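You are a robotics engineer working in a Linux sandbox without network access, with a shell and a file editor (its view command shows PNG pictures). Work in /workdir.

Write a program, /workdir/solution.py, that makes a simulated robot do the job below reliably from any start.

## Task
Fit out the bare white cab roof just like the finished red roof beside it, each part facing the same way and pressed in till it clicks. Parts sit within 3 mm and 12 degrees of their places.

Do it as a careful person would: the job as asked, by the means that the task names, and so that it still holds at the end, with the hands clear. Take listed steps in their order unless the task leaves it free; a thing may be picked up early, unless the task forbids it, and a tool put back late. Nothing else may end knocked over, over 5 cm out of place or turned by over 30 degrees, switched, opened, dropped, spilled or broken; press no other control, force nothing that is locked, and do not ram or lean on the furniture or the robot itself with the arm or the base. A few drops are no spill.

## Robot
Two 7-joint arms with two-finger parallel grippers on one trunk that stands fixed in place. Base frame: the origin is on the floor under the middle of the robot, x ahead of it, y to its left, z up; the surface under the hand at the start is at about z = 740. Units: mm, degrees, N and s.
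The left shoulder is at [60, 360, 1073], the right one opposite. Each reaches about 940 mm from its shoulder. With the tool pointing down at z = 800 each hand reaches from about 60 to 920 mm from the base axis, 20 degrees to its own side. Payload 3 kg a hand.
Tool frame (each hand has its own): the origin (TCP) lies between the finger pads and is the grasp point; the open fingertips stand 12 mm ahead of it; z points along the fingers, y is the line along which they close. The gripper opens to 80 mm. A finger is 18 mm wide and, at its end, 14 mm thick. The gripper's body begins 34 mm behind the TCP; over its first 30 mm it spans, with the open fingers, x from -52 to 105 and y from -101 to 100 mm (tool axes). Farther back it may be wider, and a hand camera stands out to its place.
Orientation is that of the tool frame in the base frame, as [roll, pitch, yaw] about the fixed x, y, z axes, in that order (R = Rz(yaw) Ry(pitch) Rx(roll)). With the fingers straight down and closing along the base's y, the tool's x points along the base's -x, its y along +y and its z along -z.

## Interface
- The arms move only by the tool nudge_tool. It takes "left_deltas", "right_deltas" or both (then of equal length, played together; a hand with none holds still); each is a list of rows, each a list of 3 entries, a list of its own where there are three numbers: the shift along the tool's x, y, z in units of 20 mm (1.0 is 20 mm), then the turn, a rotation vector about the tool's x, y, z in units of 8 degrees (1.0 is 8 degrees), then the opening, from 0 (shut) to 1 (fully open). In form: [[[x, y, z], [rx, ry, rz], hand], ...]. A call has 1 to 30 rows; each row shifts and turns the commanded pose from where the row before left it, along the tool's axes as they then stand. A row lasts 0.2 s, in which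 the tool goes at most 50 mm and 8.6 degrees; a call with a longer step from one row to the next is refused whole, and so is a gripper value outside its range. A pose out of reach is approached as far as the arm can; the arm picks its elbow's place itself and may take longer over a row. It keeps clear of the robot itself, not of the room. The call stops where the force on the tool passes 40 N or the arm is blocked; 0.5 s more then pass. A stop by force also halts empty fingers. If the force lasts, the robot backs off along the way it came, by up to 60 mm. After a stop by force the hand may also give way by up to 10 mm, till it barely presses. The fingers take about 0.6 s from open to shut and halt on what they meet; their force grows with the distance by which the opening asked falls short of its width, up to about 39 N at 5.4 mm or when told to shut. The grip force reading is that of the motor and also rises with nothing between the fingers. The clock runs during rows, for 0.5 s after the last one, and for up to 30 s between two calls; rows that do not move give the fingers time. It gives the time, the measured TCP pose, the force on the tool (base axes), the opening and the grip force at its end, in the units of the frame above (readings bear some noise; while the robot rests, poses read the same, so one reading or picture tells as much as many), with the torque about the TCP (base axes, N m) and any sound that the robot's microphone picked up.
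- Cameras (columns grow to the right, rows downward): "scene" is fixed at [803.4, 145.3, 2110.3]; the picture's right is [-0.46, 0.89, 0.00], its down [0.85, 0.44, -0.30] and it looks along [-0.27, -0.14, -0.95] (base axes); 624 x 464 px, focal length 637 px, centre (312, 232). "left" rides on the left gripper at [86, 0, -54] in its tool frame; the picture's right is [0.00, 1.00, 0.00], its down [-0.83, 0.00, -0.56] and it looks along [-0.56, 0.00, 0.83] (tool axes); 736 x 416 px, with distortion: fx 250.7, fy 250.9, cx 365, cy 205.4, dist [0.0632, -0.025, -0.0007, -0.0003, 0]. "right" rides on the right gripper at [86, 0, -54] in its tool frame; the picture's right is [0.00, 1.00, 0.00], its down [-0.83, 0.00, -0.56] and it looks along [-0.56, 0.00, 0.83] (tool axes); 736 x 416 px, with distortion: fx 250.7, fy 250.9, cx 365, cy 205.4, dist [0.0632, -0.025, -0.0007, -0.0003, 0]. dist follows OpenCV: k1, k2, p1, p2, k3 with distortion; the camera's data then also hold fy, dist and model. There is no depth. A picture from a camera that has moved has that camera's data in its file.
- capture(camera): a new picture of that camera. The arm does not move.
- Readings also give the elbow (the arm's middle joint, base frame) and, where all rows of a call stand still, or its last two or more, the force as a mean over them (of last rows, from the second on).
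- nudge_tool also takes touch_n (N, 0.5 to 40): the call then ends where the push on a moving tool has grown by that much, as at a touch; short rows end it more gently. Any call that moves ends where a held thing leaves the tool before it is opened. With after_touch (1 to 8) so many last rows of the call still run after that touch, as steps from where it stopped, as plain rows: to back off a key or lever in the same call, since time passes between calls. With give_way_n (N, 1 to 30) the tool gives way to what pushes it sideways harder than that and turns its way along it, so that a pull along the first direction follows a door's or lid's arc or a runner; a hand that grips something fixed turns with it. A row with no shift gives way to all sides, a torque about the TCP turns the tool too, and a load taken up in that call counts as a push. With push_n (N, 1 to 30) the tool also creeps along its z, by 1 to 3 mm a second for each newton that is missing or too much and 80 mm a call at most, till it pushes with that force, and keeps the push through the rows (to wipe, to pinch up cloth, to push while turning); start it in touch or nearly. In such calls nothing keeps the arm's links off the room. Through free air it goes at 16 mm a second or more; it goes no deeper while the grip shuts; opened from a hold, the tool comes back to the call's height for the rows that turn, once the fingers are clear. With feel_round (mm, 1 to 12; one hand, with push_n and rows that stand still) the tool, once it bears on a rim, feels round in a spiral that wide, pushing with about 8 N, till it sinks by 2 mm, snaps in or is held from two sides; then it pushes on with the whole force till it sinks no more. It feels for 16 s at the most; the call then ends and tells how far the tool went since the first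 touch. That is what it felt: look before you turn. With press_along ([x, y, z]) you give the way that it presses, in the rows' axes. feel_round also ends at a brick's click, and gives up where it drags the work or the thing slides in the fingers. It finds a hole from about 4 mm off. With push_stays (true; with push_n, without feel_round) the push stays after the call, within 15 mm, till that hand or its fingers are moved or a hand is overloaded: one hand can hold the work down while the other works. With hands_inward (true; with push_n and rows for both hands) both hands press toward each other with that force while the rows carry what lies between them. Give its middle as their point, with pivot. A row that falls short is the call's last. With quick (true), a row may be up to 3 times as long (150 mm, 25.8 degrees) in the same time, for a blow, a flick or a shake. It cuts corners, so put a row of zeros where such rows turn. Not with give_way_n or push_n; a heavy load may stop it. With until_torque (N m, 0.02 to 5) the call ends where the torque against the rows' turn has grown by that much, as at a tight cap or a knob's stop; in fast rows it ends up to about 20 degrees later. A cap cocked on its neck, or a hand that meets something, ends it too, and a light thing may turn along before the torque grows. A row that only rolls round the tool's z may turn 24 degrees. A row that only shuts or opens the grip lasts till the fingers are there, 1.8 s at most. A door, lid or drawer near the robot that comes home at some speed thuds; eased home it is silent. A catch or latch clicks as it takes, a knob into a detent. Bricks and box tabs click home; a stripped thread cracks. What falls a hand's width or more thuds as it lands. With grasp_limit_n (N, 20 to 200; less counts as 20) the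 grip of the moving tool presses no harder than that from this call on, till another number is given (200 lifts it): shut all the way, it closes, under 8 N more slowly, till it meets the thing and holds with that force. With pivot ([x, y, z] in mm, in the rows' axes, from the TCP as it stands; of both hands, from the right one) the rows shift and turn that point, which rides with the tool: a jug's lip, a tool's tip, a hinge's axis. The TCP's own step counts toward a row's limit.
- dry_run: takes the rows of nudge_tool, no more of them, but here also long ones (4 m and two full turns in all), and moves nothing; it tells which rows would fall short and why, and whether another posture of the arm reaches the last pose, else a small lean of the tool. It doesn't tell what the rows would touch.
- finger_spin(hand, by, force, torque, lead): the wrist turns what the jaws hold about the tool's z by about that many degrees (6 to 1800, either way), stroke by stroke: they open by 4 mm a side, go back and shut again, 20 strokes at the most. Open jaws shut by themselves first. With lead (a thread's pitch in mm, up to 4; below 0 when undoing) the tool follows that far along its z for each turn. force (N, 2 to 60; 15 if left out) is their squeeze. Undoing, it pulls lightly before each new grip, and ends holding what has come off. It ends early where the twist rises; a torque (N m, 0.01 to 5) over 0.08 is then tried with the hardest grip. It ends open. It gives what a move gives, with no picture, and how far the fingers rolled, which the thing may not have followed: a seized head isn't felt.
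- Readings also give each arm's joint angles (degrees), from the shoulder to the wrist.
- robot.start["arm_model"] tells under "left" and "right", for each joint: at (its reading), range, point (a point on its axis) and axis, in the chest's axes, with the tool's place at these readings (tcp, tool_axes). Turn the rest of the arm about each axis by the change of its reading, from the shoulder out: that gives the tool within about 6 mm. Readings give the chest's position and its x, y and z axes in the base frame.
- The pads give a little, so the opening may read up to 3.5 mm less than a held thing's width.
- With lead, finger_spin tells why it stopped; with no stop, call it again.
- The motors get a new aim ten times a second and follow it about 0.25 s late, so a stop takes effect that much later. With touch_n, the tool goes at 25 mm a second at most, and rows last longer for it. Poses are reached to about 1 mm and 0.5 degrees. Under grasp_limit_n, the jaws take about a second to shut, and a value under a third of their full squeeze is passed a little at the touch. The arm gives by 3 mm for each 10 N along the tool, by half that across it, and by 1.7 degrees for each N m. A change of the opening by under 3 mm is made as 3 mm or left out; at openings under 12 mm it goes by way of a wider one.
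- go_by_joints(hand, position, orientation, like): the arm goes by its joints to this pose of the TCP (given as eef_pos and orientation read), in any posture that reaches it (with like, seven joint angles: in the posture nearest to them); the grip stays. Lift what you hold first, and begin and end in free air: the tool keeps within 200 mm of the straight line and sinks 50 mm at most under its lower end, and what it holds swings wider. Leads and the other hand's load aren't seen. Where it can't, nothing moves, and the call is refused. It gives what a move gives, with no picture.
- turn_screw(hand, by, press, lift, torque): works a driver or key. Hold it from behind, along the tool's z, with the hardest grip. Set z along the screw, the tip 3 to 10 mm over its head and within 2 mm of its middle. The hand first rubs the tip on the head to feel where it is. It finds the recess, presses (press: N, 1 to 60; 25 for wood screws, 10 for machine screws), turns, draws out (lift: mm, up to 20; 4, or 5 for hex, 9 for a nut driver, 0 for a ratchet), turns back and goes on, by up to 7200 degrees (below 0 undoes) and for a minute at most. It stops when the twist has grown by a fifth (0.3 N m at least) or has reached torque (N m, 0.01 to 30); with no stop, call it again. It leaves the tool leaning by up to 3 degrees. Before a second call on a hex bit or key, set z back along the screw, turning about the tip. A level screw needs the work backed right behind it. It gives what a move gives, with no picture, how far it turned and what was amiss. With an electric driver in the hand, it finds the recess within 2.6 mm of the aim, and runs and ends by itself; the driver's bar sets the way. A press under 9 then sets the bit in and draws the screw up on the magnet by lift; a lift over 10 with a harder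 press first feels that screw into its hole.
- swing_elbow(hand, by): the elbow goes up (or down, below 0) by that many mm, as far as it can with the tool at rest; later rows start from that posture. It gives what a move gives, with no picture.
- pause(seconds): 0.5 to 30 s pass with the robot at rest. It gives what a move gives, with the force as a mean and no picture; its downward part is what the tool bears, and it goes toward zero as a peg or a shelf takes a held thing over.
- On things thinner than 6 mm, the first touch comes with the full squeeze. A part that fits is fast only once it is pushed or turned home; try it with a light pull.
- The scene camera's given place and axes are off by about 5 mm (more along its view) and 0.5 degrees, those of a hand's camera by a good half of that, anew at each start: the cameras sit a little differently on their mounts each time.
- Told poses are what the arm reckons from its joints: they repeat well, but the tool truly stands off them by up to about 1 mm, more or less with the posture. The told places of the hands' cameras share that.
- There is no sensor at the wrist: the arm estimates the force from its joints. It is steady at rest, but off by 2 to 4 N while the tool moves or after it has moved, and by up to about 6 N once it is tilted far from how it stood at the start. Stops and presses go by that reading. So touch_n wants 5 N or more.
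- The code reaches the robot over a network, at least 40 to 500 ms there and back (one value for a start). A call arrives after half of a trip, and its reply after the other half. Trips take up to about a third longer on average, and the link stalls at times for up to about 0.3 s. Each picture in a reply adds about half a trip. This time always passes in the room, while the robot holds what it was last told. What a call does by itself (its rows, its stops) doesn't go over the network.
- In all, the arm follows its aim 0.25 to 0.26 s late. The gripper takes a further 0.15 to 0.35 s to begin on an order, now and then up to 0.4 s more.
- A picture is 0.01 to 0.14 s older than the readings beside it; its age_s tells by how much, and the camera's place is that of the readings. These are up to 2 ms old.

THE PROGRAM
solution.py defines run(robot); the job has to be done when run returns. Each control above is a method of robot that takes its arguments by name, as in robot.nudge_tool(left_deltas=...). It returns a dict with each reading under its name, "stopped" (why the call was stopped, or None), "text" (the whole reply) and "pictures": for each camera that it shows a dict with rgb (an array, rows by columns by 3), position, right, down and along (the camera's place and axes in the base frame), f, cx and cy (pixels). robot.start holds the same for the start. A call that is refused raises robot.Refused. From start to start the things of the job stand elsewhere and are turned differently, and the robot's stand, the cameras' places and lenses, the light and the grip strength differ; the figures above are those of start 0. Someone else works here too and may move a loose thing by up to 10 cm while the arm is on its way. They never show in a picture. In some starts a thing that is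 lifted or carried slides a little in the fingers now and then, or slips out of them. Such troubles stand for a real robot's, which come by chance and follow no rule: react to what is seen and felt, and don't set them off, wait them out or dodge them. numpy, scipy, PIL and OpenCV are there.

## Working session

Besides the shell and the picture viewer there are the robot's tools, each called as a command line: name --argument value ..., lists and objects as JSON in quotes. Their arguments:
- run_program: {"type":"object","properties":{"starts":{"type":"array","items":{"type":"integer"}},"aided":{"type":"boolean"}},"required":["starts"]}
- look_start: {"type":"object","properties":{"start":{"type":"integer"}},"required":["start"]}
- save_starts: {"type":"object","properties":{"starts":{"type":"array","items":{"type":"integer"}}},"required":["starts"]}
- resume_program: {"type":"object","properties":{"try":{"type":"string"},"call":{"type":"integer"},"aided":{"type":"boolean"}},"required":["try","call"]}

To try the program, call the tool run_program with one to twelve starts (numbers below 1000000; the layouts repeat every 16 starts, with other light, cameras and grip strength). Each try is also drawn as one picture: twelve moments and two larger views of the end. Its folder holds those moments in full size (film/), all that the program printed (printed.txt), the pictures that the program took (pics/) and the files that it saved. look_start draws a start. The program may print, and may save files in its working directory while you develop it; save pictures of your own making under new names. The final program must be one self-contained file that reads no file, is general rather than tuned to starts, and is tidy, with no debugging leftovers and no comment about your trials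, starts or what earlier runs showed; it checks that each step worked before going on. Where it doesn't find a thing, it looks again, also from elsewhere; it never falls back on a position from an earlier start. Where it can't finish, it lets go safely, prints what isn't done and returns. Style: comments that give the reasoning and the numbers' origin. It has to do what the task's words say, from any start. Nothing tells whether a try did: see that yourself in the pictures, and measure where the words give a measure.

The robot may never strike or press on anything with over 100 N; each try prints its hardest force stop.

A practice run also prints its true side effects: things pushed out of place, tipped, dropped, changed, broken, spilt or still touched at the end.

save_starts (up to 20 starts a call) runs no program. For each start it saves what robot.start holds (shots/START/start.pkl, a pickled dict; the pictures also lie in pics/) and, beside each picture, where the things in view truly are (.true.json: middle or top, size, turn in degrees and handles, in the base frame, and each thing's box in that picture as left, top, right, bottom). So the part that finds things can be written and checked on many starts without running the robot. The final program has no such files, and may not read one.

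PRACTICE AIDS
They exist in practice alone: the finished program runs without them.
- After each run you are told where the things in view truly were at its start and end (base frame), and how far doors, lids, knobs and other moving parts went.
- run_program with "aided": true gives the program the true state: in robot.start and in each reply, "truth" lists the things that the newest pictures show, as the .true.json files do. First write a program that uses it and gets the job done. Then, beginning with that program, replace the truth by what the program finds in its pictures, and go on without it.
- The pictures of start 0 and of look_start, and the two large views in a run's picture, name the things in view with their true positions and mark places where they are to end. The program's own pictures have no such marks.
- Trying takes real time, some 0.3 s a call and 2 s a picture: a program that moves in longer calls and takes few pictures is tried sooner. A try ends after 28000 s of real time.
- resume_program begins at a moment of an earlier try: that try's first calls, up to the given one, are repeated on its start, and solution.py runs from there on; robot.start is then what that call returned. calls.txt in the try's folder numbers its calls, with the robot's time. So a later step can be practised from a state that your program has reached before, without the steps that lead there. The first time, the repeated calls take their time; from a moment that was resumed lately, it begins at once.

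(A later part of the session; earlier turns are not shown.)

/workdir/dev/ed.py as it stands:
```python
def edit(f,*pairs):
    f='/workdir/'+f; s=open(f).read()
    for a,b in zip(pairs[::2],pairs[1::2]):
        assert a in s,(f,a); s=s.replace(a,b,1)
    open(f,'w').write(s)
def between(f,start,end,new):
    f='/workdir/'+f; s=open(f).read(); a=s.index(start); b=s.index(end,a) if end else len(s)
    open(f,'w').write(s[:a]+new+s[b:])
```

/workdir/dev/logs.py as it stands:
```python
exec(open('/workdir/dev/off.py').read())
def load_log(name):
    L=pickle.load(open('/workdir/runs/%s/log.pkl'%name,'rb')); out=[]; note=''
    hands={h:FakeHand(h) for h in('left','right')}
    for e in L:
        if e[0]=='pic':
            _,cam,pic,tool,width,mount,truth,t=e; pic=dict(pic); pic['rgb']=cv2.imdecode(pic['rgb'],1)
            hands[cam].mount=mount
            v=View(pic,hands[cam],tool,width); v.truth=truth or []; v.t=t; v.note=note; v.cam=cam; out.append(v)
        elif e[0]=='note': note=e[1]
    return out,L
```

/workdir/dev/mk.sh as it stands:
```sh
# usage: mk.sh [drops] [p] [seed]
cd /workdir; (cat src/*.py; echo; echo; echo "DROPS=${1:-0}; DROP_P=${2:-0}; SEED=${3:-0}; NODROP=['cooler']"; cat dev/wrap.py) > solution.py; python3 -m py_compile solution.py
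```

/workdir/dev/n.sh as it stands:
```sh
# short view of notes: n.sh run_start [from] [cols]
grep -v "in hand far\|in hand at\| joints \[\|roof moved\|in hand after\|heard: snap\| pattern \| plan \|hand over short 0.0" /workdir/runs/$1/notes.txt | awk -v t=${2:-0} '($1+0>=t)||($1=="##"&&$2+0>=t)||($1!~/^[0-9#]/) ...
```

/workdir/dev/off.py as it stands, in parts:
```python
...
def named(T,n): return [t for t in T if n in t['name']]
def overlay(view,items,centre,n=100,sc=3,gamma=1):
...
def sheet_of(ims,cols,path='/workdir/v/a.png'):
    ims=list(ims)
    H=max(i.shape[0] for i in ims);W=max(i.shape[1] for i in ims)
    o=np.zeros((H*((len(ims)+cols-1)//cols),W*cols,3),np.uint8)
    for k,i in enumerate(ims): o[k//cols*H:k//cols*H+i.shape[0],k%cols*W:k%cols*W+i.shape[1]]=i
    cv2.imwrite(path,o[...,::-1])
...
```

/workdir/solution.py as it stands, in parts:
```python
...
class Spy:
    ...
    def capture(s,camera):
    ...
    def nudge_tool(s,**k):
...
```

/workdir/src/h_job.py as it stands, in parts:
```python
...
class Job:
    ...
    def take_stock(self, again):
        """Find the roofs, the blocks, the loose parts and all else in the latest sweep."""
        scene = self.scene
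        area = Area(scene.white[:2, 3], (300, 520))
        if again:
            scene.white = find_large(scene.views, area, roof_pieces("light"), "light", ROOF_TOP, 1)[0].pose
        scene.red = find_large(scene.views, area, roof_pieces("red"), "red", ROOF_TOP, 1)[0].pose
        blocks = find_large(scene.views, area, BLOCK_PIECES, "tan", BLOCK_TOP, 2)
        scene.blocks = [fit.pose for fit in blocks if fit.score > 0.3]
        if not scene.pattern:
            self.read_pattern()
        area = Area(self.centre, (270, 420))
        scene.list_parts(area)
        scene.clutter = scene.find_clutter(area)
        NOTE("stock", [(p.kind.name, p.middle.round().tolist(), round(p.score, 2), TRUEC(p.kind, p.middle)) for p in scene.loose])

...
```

```bash
cd /workdir; sed -i 's/round(p.score, 2), TRUEC(p.kind, p.middle)) for p in scene.loose\])/round(p.score, 2), TRUEC(p.kind, p.middle)) for p in scene.loose if p.kind in scene.strays or p.score < 0.22])/' src/h_job.py; bash dev/n.sh 013_start1 0 200 | grep -v stock; grep stock runs/013_start1/notes.txt | sed 's/array//g; s/  */ /g' | cut -c1-420
```

```text
 117 inspect black lamp 2 0.31 [671. 221. 746.] [-0.5 -0. 0. ] down [-0. -1. -0.] err [-0.5 1.1 -0.5]
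 139 pick black lamp left short 0.0 width 16.0/16.8 room 2.9
 ## 143 heard: thud, thud
 ## 143 stopped in row 5 (left hand): the held thing left the tool; the commanded pose is now the measured one
 143 TROUBLE the black lamp slipped out of the left hand
 201 inspect black lamp 2 0.52 [482. 107. 746.] [0.3 0.9 0. ] down [-0. -1. -0.] err [-0.3 0. -0.5]
 212 pick black lamp right short 0.0 width 6.2/7.0 room 4.0
 246 in hand hover [-0.4 0.5 -0.9] tilt 2 yaw -82.0 w 12.5
 251 press black lamp [ 0.2 -0.5 5.9] [ 0.3 0.7 -1. ] True w 12.2
 272 inspect yellow lamp 2 0.49 [478. 54. 746.] [ 0.1 -0.3 0. ] down [-0. -1. -0.] err [-0.5 0.4 -0.5]
 286 pick yellow lamp left short 0.0 width 28.2/30.2 room 3.5
 290 INJECT DROP yellow lamp left [553. -96. 896.]
 292 TROUBLE the yellow lamp slipped out of the left hand
 355 inspect short horn 2 0.43 [469. 9. 747.] [-0.1 -0.5 0. ] down [-1. -0. -0.] err [-0. 1. 0.]
 366 pick short horn left short 0.0 width 3.2/4.0 room 4.0
 399 in hand hover [-0.8 0.2 0.1] tilt 4 yaw -82.0 w 12.2
 408 press short horn [-0.6 0.1 5.9] [-1.4 0.5 -0.9] True : w 12.5
 434 inspect yellow lamp 2 -0.03 [ 591. -100. 764.] [-3.7 -2.7 1.3] down [-0. -0. -1.] err [ 3. 3.5 -1. ]
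 434 TROUBLE the yellow lamp is not where it seemed to be
 503 inspect black lamp 2 0.39 [ 590. -100. 764.] [-0.4 0.1 0. ] down [-0. 0.98 -0.2 ] err [0.1 0.8 0.3]
 521 pick black lamp left short 0.0 width 16.5/18.1 room 3.6
 522 INJECT DROP black lamp left [ 584. -105. 896.]
 527 TROUBLE the black lamp slipped out of the left hand
 586 inspect black lamp 2 0.45 [600. -32. 746.] [-0.9 -0.8 0. ] down [-0. 0.98 -0.2 ] err [0.5 0.5 0.3]
 604 pick black lamp left short 0.0 width 28.0/29.5 room 3.6
 622 inspect black lamp 2 0.34 [637. 258. 764.] [1.2 1. 0. ] down [-0. 0.98 -0.2 ] err [-0.6 -0.1 0.3]
 635 pick black lamp left short 0.0 width 6.2/7.0 room 4.0
 648 hand over short 4.8 width 29.0/13.0
 648 TROUBLE the black lamp could not be handed over
 720 inspect black lamp 2 0.19 [541. 23. 787.] [ 1.9 12.8 0. ] down [ 0.98 0.15 -0.15] err [30.9 56.4 -0.5]
 733 pick black lamp left short 0.0 width 0.0/14.1 room 3.8
 736 TROUBLE the fingers did not close on the black lamp as they should
 792 inspect black lamp 2 0.37 [639. 259. 764.] [0.2 0.1 0. ] down [-0. 0.98 -0.2 ] err [-1.4 -0.1 0.3]
 803 pick black lamp left short 0.0 width 6.2/7.0 room 4.0
 817 hand over short 3.2 width 29.0/13.0
 818 TROUBLE the black lamp could not be handed over
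 895 inspect black lamp 2 0.53 [549. -95. 764.] [0.3 0.4 0. ] down [-0. 0.98 -0.2 ] err [-1.1 -0.9 0.3]
 904 pick black lamp right short 0.0 width 6.2/7.0 room 4.0
 918 hand over short 3.8 width 29.0/13.0
 919 TROUBLE the black lamp could not be handed over
 992 inspect yellow lamp 2 0.48 [497. 226. 746.] [-0.6 -0.3 0. ] down [-0. -1. -0.] err [-0.2 1. -0.5]
 1004 pick yellow lamp left short 0.0 width 6.2/7.0 room 3.4
 1005 INJECT DROP yellow lamp left [514. 226. 896.]
 1010 TROUBLE the yellow lamp slipped out of the left hand
 76 stock [('beacon', [503.0, 266.0, 748.0], (0.63), ([0. , 0.7, 0.2])), ('beacon', [680.0, 264.0, 748.0], (0.59), ([-0.5, 0.2, 0.2])), ('cooler', [681.0, -214.0, 752.0], (0.58), ([-0.4, -0. , -0.5])), ('yellow lamp', [478.0, 54.0, 746.0], (0.56), ([-0.4, -0. , -0.5])), ('long horn', [547.0, -150.0, 747.0], (0.53), ([-0.9, 0.4, 0. ])), ('yellow lamp', [496.0, 226.0, 746.0], (0.52), ([-0.4, 0.6, -0.5])), ('short horn'
 161 stock [('beacon', [503.0, 266.0, 748.0], (0.64), ([0.1, 0.7, 0.2])), ('beacon', [679.0, 264.0, 748.0], (0.63), ([-0.4, 0.3, 0.2])), ('cooler', [681.0, -214.0, 752.0], (0.6), ([-0.1, 0.1, -0.5])), ('yellow lamp', [478.0, 54.0, 746.0], (0.6), ([-0.4, 0.1, -0.5])), ('long horn', [547.0, -150.0, 747.0], (0.52), ([-0.8, 0.4, 0. ])), ('yellow lamp', [496.0, 227.0, 746.0], (0.5), ([-0.3, 0.3, -0.5])), ('short horn', [4
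 315 stock [('beacon', [679.0, 264.0, 748.0], (0.61), ([-0.3, 0.4, 0.2])), ('beacon', [502.0, 266.0, 748.0], (0.58), ([0.5, 0.5, 0.2])), ('cooler', [681.0, -214.0, 752.0], (0.55), ([-0.5, 0.3, -0.5])), ('long horn', [547.0, -150.0, 747.0], (0.54), ([-0.8, 0.3, 0. ])), ('yellow lamp', [497.0, 227.0, 746.0], (0.5), ([-0.5, -0.2, -0.5])), ('short horn', [469.0, 9.0, 747.0], (0.42), ([-0.1, 0.4, 0. ])), ('aerial', [634.0
 462 stock [('beacon', [503.0, 266.0, 748.0], (0.6), ([0.3, 0.7, 0.2])), ('beacon', [680.0, 264.0, 748.0], (0.59), ([-0.6, 0.2, 0.2])), ('cooler', [681.0, -214.0, 752.0], (0.59), ([-0.3, -0. , -0.5])), ('long horn', [547.0, -150.0, 747.0], (0.52), ([-0.7, 0.4, 0. ])), ('yellow lamp', [496.0, 227.0, 746.0], (0.51), ([-0.3, 0.4, -0.5])), ('aerial', [634.0, -115.0, 793.0], (0.38), ([0. , 1.3, 0. ])), ('black lamp', [590
 544 stock [('beacon', [503.0, 266.0, 748.0], (0.64), ([-0. , 0.5, 0.2])), ('beacon', [679.0, 264.0, 748.0], (0.57), ([-0.5, 0.4, 0.2])), ('cooler', [681.0, -215.0, 752.0], (0.53), ([-0.1, 0.6, -0.5])), ('long horn', [547.0, -151.0, 747.0], (0.52), ([-0.7, 0.5, 0. ])), ('yellow lamp', [493.0, 233.0, 746.0], (0.45), ([ 3.2, -5.9, -0.5])), ('aerial', [634.0, -116.0, 793.0], (0.39), ([-0.1, 1.9, 0. ])), ('black lamp', [
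 680 stock [('beacon', [680.0, 264.0, 748.0], (0.65), ([-0.5, 0. , 0.2])), ('beacon', [503.0, 266.0, 748.0], (0.56), ([0.1, 0.6, 0.2])), ('yellow lamp', [496.0, 227.0, 746.0], (0.5), ([-0.2, 0.4, -0.5])), ('long horn', [546.0, -151.0, 747.0], (0.5), ([-0.4, 0.7, 0. ])), ('cooler', [681.0, -214.0, 752.0], (0.45), ([-0.1, 0.1, -0.5])), ('black lamp', [541.0, 23.0, 787.0], (0.4), ([32.8, 69.2, -0.5])), ('aerial', [634.0
 753 stock [('beacon', [503.0, 267.0, 748.0], (0.71), ([0.2, 0.4, 0.2])), ('cooler', [681.0, -214.0, 752.0], (0.55), ([-0.2, -0.1, -0.5])), ('yellow lamp', [497.0, 226.0, 746.0], (0.52), ([-0.7, 0.5, -0.5])), ('beacon', [680.0, 264.0, 748.0], (0.5), ([-0.5, 0.4, 0.2])), ('black lamp', [639.0, 259.0, 764.0], (0.37), ([-1.2, -0. , 0.3])), ('aerial', [634.0, -115.0, 793.0], (0.37), ([-0.2, 1. , 0. ])), ('long horn', [54
 853 stock [('cooler', [681.0, -214.0, 752.0], (0.62), ([-0.4, 0.1, -0.5])), ('beacon', [679.0, 264.0, 748.0], (0.61), ([-0.3, -0.2, 0.2])), ('beacon', [503.0, 267.0, 748.0], (0.56), ([-0.2, 0.3, 0.2])), ('long horn', [546.0, -150.0, 747.0], (0.48), ([-0.4, 0.4, 0. ])), ('yellow lamp', [496.0, 227.0, 746.0], (0.44), ([-0.3, 0.1, -0.5])), ('black lamp', [549.0, -95.0, 764.0], (0.42), ([-0.8, -0.6, 0.3])), ('aerial', [
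 952 stock [('beacon', [503.0, 266.0, 748.0], (0.73), ([0. , 0.6, 0.2])), ('yellow lamp', [497.0, 226.0, 746.0], (0.54), ([-0.8, 0.7, -0.5])), ('beacon', [680.0, 264.0, 748.0], (0.53), ([-0.7, 0.3, 0.2])), ('cooler', [681.0, -214.0, 752.0], (0.43), ([ 0.2, -0.1, -0.5])), ('aerial', [634.0, -115.0, 793.0], (0.33), ([0. , 1.1, 0. ])), ('black lamp', [553.0, 257.0, 764.0], (0.3), ([-0.4, 0.7, 0.3])), ('long horn', [546.
```

```bash
cd /workdir; bash dev/n.sh 013_start13 0 150 | grep -v "stock\|by joints" | grep -v "short horn\|long horn\|cooler" | head -90
```

```text
 128 inspect yellow lamp 2 0.56 [393. 24. 746.] [-0.2 0.4 0. ] down [-0. -1. -0.] err [ 0.5 0. -0.5]
 138 pick yellow lamp right short 0.0 width 6.5/7.0 room 4.0
 157 INJECT DROP yellow lamp left [514. 17. 972.]
 160 TROUBLE the yellow lamp slipped out of the left hand
 238 inspect yellow lamp 2 0.55 [605. 144. 746.] [-0.2 -0.3 0. ] down [-0. -1. -0.] err [-0. 1.2 -0.5]
 251 pick yellow lamp left short 0.0 width 6.5/7.0 room 4.0
 289 in hand hover [-1. -0.2 1.4] tilt 1 yaw -95.0 w 12.2
 298 press yellow lamp [0.3 0.1 7.8] [-1. -0.9 1. ] True : w 12.2
 318 inspect beacon 2 0.66 [372. 108. 748.] [0.8 0.3 0. ] down [ 1. -0. 0.1] err [-0.2 -0. 0.2]
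 329 pick beacon left short 0.0 width 4.4/5.0 room 4.0
 331 INJECT DROP beacon left [358. 97. 897.]
 337 TROUBLE the beacon slipped out of the left hand
 400 inspect black lamp 2 0.47 [375. 144. 746.] [0.2 0.2 0. ] down [-0. -1. -0.] err [-0.1 0.5 -0.5]
 410 pick black lamp left short 0.0 width 0.0/7.0 room 4.0
 413 TROUBLE the fingers did not close on the black lamp as they should
 475 inspect black lamp 2 0.45 [395. 95. 746.] [-0.5 0.2 0. ] down [-0. -1. -0.] err [ 0.7 0.4 -0.5]
 484 pick black lamp left short 0.0 width 6.1/7.0 room 4.0
 524 follow roof 0.5 [513.9 25.93] -95.18221691421492 [{'name': 'bare cab roof', 'centre': [514.0, 27.0, 760.0], 'size': [177.0, 167.0, 40.0], 'yaw': 
 536 follow roof 0.51 [513.64 26.11] -95.20223801541145 [{'name': 'bare cab roof', 'centre': [514.0, 27.0, 760.0], 'size': [177.0, 167.0, 40.0], 'yaw'
 548 follow roof 0.51 [513.95 25.94] -95.26790074400492 [{'name': 'bare cab roof', 'centre': [514.0, 27.0, 760.0], 'size': [177.0, 167.0, 40.0], 'yaw'
 548 TROUBLE the socket for the black lamp is not seen to be free
 624 inspect yellow lamp 2 -0.08 [486. 10. 786.] [ 0.5 -0.5 0.8] down [-0. -1. -0.] err [-0.1 1.4 -0.5]
 624 TROUBLE the yellow lamp is not where it seemed to be
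 690 inspect beacon 2 0.66 [580. 204. 748.] [-0.3 0.2 0. ] down [ 1. -0. 0.1] err [-0.2 0.7 0.2]
 718 pick beacon left short 0.0 width 23.5/24.4 room 3.2
 739 inspect beacon 2 0.73 [537. 208. 766.] [0.4 0.3 0. ] down [ 1. -0. 0.1] err [0.2 0.9 0.2]
 753 pick beacon left short 0.0 width 4.1/5.0 room 4.0
 786 in hand hover [-1.6 -0.1 2.2] tilt 2 yaw -171.0 w 12.9
 805 press beacon [-0.3 0.1 8.5] [-0.2 -6.6 1.4] False w 12.9
 813 in hand hover [-1.4 -0.8 0.6] tilt 4 yaw -172.0 w 12.9
 821 press beacon [-0.5 0.1 8.2] [-0.7 -1.7 -0.7] True : w 12.9
 877 in hand hover [1.4 1.4 0.5] tilt 0 yaw -97.0 w 12.6
 1009 in hand hover [0.3 1.1 2.2] tilt 5 yaw -97.0 w 12.2
 1033 inspect black lamp 2 0.44 [411. 232. 746.] [-0.6 -0.1 0. ] down [-0. -1. -0.] err [ 0.6 1.2 -0.5]
 1046 pick black lamp left short 0.0 width 6.5/7.0 room 4.0
 1085 follow roof 0.49 [514.73 23.75] -97.03744850279385 [{'name': 'bare cab roof', 'centre': [515.0, 24.0, 760.0], 'size': [177.0, 167.0, 40.0], 'yaw
 1098 follow roof 0.48 [514.61 23.92] -97.13717754142256 [{'name': 'bare cab roof', 'centre': [515.0, 24.0, 760.0], 'size': [177.0, 167.0, 40.0], 'yaw
 1110 follow roof 0.51 [514.68 23.91] -97.08874840670262 [{'name': 'bare cab roof', 'centre': [515.0, 24.0, 760.0], 'size': [177.0, 167.0, 40.0], 'yaw
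 1110 TROUBLE the socket for the black lamp is not seen to be free
 1188 inspect black lamp 2 0.22 [538. 209. 765.] [ 1.3 -3.6 0. ] down [-0. -0. -1.] err [-0.5 3.5 8. ]
 1199 pick black lamp left short 0.0 width 12.6/13.0 room 4.0
 1207 in hand hover [-0.4 -0.1 -7.9] tilt 1 yaw -97.0 w 12.6
 ## 1221 stopped in row 3 (left hand): the force on the tool passed its limit at 40 N (the readings are from after the stop); the commanded pose is no
 1221 press black lamp [ 0.3 -0.8 0.6] [-1.6 0.2 -3.5] False the force on the tool passed i w 12.6
 1227 in hand hover [ -0.2 0.7 -10.4] tilt 1 yaw -97.0 w 12.6
 ## 1247 stopped in row 3 (left hand): the force on the tool passed its limit at 40 N (the readings are from after the stop); the commanded pose is no
 1247 press black lamp [-0.1 -0.1 -0.2] [ 6.9 2.3 -3.4] False the force on the tool passed i w 12.6
 1252 in hand hover [ -0.5 0.6 -11.8] tilt 2 yaw -96.0 w 12.6
 ## 1262 stopped in row 3 (left hand): the force on the tool passed its limit at 40 N (the readings are from after the stop); the commanded pose is no
 1262 press black lamp [0.1 0.1 0.1] [-2.5 4.2 -3.4] False the force on the tool passed i w 12.6
 1262 TROUBLE the black lamp did not click in
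 1337 inspect black lamp 2 0.33 [ 462. -188. 747.] [-0.7 0.2 0. ] down [ 0.98 0.15 -0.15] err [ 0.3 0.4 -0.5]
 1356 pick black lamp right short 0.0 width 28.2/30.3 room 2.0
 1382 inspect black lamp 2 0.59 [537. 208. 765.] [ 1.8 -0.3 0. ] down [ 0.98 0.15 -0.15] err [ 0.2 0.8 -0.5]
 1398 pick black lamp left short 0.0 width 3.4/4.0 room 4.0
 1432 follow roof 0.5 [513.78 24.19] -96.42992159031523 [{'name': 'bare cab roof', 'centre': [514.0, 25.0, 760.0], 'size': [177.0, 167.0, 40.0], 'yaw'
 1443 follow roof 0.46 [513.54 24.13] -96.48275604017871 [{'name': 'bare cab roof', 'centre': [514.0, 25.0, 760.0], 'size': [177.0, 167.0, 40.0], 'yaw
 1455 follow roof 0.47 [513.52 24.27] -96.43859877922883 [{'name': 'bare cab roof', 'centre': [514.0, 25.0, 760.0], 'size': [177.0, 167.0, 40.0], 'yaw
 1455 TROUBLE the socket for the black lamp is not seen to be free
 1531 inspect black lamp 2 0.24 [446. 85. 787.] [-13.5 4.6 0. ] down [ 0.98 0.15 -0.15] err [ 54.7 -80. -1.5]
 1546 pick black lamp left short 0.0 width 0.0/14.2 room 3.8
 1549 TROUBLE the fingers did not close on the black lamp as they should
 1634 in hand hover [ 0.4 -0.1 0.5] tilt 1 yaw -97.0 w 35.4
 1660 inspect black lamp 2 0.26 [443. 393. 787.] [ 2.9 13.3 0. ] down [ 0.98 0.15 -0.15] err [ 92. -196.9 -14.5]
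 1675 pick black lamp left short 0.0 width 0.0/4.0 room 3.1
 1678 TROUBLE the fingers did not close on the black lamp as they should
 1742 inspect black lamp 2 0.2 [539. 208. 765.] [-4.5 -2. 0. ] down [-0. -0. -1.] err [3. 2.8 8. ]
 1753 pick black lamp left short 0.0 width 12.6/13.0 room 4.0
 1762 in hand hover [ 4.2 0.4 -7. ] tilt 1 yaw -96.0 w 12.6
 ## 1771 stopped in row 3 (left hand): the force on the tool passed its limit at 40 N (the readings are from after the stop); the commanded pose is no
 1771 press black lamp [-0.4 -0.1 0.4] [-0.4 0.2 -3.3] False the force on the tool passed i w 12.2
 1776 in hand hover [ 5. 0.8 -10.7] tilt 11 yaw -95.0 w 12.2
 ## 1786 stopped in row 3 (left hand): the force on the tool passed its limit at 40 N (the readings are from after the stop); the commanded pose is no
 1786 press black lamp [ 0.8 0.2 -0.2] [ 0.2 3.6 -3.3] False the force on the tool passed i w 12.2
 1791 in hand hover [ 4.3 0.6 -11.8] tilt 10 yaw -96.0 w 12.2
 ## 1794 stopped in row 3 (left hand): the force on the tool passed its limit at 40 N (the readings are from after the stop); the commanded pose is no
 ## 1798 stopped in row 3 (left hand): the force on the tool passed its limit at 40 N (the readings are from after the stop); the commanded pose is no
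 1798 press black lamp [-0.4 0. 0.1] [ 1.2 1.2 -3.4] False the force on the tool passed i w 12.2
 1798 TROUBLE the black lamp did not click in
 1878 inspect black lamp 2 0.37 [ 510. -132. 764.] [-1.2 -0.7 0. ] down [-0. 0.98 -0.2 ] err [0.8 0.8 0.3]
 1893 pick black lamp left short 0.0 width 16.7/18.0 room 3.6
 1913 inspect black lamp 2 0.42 [537. 208. 764.] [-2.3 -0.4 0. ] down [-0. 0.98 -0.2 ] err [-0. 0.4 0.3]
 1928 pick black lamp left short 0.0 width 6.5/7.0 room 4.0
 1943 hand over short 3.4 width 28.9/13.0
 1944 TROUBLE the black lamp could not be handed over
 2023 inspect black lamp 2 0.47 [538. 208. 764.] [-0.7 -1.2 0. ] down [-0. 0.98 -0.2 ] err [-0.7 1.3 0.3]
 2036 pick black lamp left short 0.0 width 6.5/7.0 room 4.0
 2051 hand over short 4.3 width 28.9/13.0
 2052 TROUBLE the black lamp could not be handed over
 2053 INJECT DROP black lamp left [513. 0. 948.]
```

```bash
cd /workdir; grep -h "INJECT\|thud\|TROUBLE" runs/013_start4/notes.txt runs/013_start6/notes.txt | cut -c1-150; cat > dev/p22.py <<'EOF'
exec(open('/workdir/dev/logs.py').read())
V,L=load_log('013_start1')
for t0,t1 in ((10,40),(150,165),(300,316)):
    c=[]
    for v in V:
        if t0<v.t<t1:
            for t in named(v.truth,'spot lamp'):
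                if (t['centre'],t['tilt']) not in c: c.append((t['centre'],t['tilt']))
    print(t0,c)
ims=[]
def show(name,t0,t1,p,n=2):
    V,L=load_log(name)
    for v in [v for v in V if t0<v.t<t1][-n:]:
        d=norm(v.eye-p); m=int(70*250/d); ims.append(overlay(v,[],p,m,300/m)[:298,:298])
show('013_start1',100,118,np.array([671,221,746.]))
show('013_start1',420,435,np.array([591,-100,764.]))
show('013_start13',610,625,np.array([486,10,786.]))
show('013_start13',1170,1189,np.array([538,209,770.]))
show('013_start1',570,587,np.array([600,-32,746.]))
show('013_start13',1320,1338,np.array([462,-188,746.]))
sheet_of(ims,4)
EOF
python dev/p22.py
```

```text
  519 INJECT DROP beacon left [633. 258. 895.]
  522 TROUBLE the beacon slipped out of the left hand
10 [([478.0, 54.0, 746.0], 90), ([670.0, 222.0, 746.0], 90), ([482.0, 108.0, 746.0], 90), ([496.0, 227.0, 746.0], 90)]
150 [([478.0, 54.0, 746.0], 90), ([181.0, -118.0, 53.0], 83), ([482.0, 108.0, 746.0], 90), ([496.0, 227.0, 746.0], 90)]
300 [([590.0, -99.0, 764.0], 77), ([177.0, -121.0, 53.0], 83), ([574.0, 92.0, 787.0], 0), ([496.0, 227.0, 746.0], 90), ([176.0, -121.0, 53.0], 83)]
```

View /workdir/v/a.png

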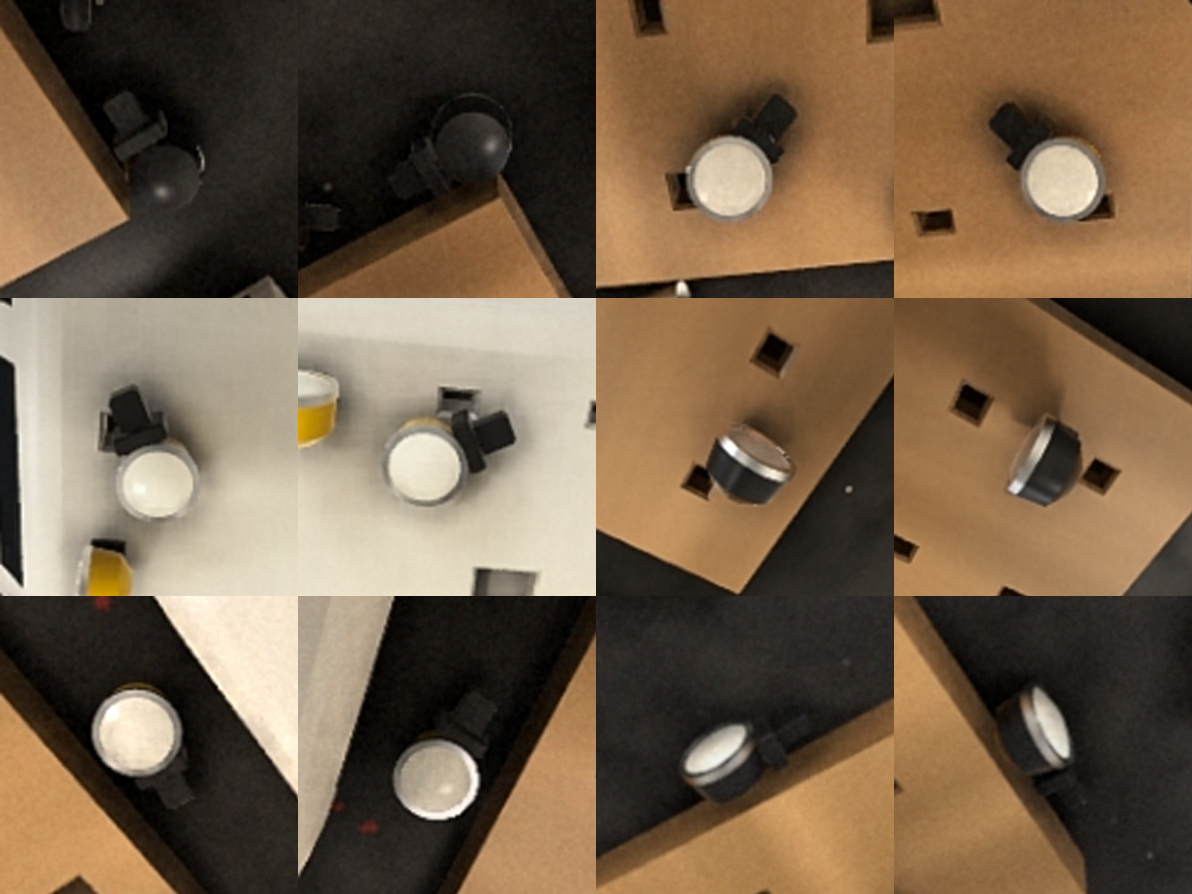

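```bash
cd /workdir; awk '$2>130 && $2<146' runs/013_start1/calls.txt; cat > dev/e21.py <<'EOF'
import numpy as np, cv2
def run(robot):
    s=robot.start
    def p(tag,r):
        t=[(x['centre'],x['tilt']) for x in r.get('truth',[]) if 'spot' in x['name'] and abs(x['centre'][0]-r['left_eef_pos'][0])<30 and abs(x['centre'][1]-r['left_eef_pos'][1])<30]
        print(tag,r['t'],np.round(r['left_eef_pos'],1),np.round(r['left_orientation']),'w',r['left_gripper_width'],'g',r['left_grasp_force'],t,(r.get('stopped') or '')[:80])
    p('start',s); ims=[]
    def pic():
        c=robot.capture(camera='left'); ims.append(np.asarray(c['pictures']['left']['rgb'])[200:400,265:465]); print([(x['centre'],x['tilt']) for x in c.get('truth',[]) if 'spot' in x['name']])
    pic()
    for k in range(5):
        r=robot.nudge_tool(left_deltas=[[[0,0,-0.15 if k<2 else 0],[0,0,0],0]]*4); p('up',r); pic()
    cv2.imwrite('strip.png',cv2.resize(np.hstack(ims),None,fx=1.3,fy=1.3)[...,::-1])
EOF
cp dev/e21.py solution.py
```

```text
66 131.8 s nudge_tool
67 133.2 s nudge_tool
68 134.2 s nudge_tool
69 135.1 s nudge_tool
70 138.1 s nudge_tool
71 139.4 s nudge_tool
72 141.0 s nudge_tool
73 142.6 s nudge_tool
74 145.7 s nudge_tool
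```

resume_program --try "013_start1" --call 71 --aided true

```text
start 1: the program ran to its end; ended at 147 s after 11 calls; force stops 0; side effects: cr spot1 is still touched; picture: runs/014_start1/film.png
truly, at the start (base frame, mm): bare cab roof middle [610.0, 80.0, 760.0], turned -82.0 degrees; spot lamp middle [478.0, 54.0, 746.0], turned 15.0 degrees; spot lamp middle [670.0, 222.0, 746.0], turned 0.0 degrees; spot lamp middle [482.0, 108.0, 746.0], turned -170.0 degrees; spot lamp middle [496.0, 227.0, 746.0], turned -92.0 degrees; long air horn middle [546.0, -150.0, 747.0], turned 122.0 degrees; short air horn middle [469.0, 9.0, 747.0], turned 110.0 degrees; beacon middle [679.0, 264.0, 748.0], turned 128.0 degrees; beacon middle [503.0, 267.0, 748.0], turned -125.0 degrees; roof cooler middle [681.0, -214.0, 751.0], turned -34.0 degrees; aerial middle [634.0, -114.0, 793.0], turned -84.0 degrees; horn block middle [591.0, -90.0, 749.0], turned -84.0 degrees; finished cab roof middle [598.0, 424.0, 799.0], turned -94.0 degrees; lamp block middle [595.0, 258.0, 749.0], turned -90.0 degrees; loading ramp middle [770.0, 377.0, 746.0], turned -90.0 degrees
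truly, at the end (base frame, mm): bare cab roof middle [610.0, 80.0, 760.0], turned -82.0 degrees; spot lamp middle [478.0, 54.0, 746.0], turned 15.0 degrees; spot lamp middle [671.0, 222.0, 771.0], turned 0.0 degrees; spot lamp middle [482.0, 108.0, 746.0], turned -170.0 degrees; long air horn middle [546.0, -150.0, 747.0], turned 122.0 degrees; short air horn middle [469.0, 9.0, 747.0], turned 110.0 degrees; beacon middle [679.0, 264.0, 748.0], turned 128.0 degrees; roof cooler middle [681.0, -214.0, 751.0], turned -34.0 degrees; aerial middle [634.0, -114.0, 793.0], turned -84.0 degrees; stray screw middle [714.0, 243.0, 742.0], turned -111.0 degrees; lamp block middle [595.0, 258.0, 749.0], turned -90.0 degrees; spare floor panel middle [795.0, 150.0, 744.0], turned -90.0 degrees; loading ramp middle [770.0, 377.0, 746.0], turned -90.0 degrees; plywood bracket blank middle [875.0, 305.0, 742.0], turned -103.0 degrees; finished cab roof middle [598.0, 424.0, 799.0], turned -94.0 degrees; sanding block middle [930.0, 215.0, 753.0], turned -2.0 degrees
start 139.4 [675.8 210.4 756. ] [-180.   -0.  130.] w 16.0 g 29.2 [([671.0, 222.0, 747.0], 92)] 
[([478.0, 54.0, 746.0], 90), ([671.0, 222.0, 747.0], 92), ([482.0, 108.0, 746.0], 90), ([496.0, 227.0, 746.0], 90)]
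up 140.9 [675.5 210.5 768.3] [-180.   -0.  130.] w 16.0 g 28.8 [([671.0, 222.0, 759.0], 92)] 
[([478.0, 54.0, 746.0], 90), ([671.0, 222.0, 759.0], 92), ([482.0, 108.0, 746.0], 90), ([496.0, 227.0, 746.0], 90)]
up 142.3 [676.1 210.1 780.4] [-180.   -0.  130.] w 16.0 g 29.2 [([671.0, 222.0, 771.0], 92)] 
[([478.0, 54.0, 746.0], 90), ([671.0, 222.0, 771.0], 92), ([482.0, 108.0, 746.0], 90), ([496.0, 227.0, 746.0], 90)]
up 143.8 [676.1 210.1 780.2] [-180.   -0.  130.] w 16.0 g 29.0 [([671.0, 222.0, 771.0], 92)] 
[([478.0, 54.0, 746.0], 90), ([671.0, 222.0, 771.0], 92), ([482.0, 108.0, 746.0], 90), ([496.0, 227.0, 746.0], 90)]
up 145.2 [676.2 210.1 780.3] [-180.   -0.  130.] w 16.0 g 28.9 [([671.0, 222.0, 771.0], 92)] 
[([478.0, 54.0, 746.0], 90), ([671.0, 222.0, 771.0], 92), ([482.0, 108.0, 746.0], 90), ([496.0, 227.0, 746.0], 90)]
up 146.6 [676.2 210.1 780.2] [-180.   -0.  130.] w 16.0 g 29.0 [([671.0, 222.0, 771.0], 92)] 
[([478.0, 54.0, 746.0], 90), ([671.0, 222.0, 771.0], 92), ([482.0, 108.0, 746.0], 90), ([496.0, 227.0, 746.0], 90)]
```

```bash
cd /workdir; cp runs/014_start1/strip.png v/a.png
```

```text
(no output)
```

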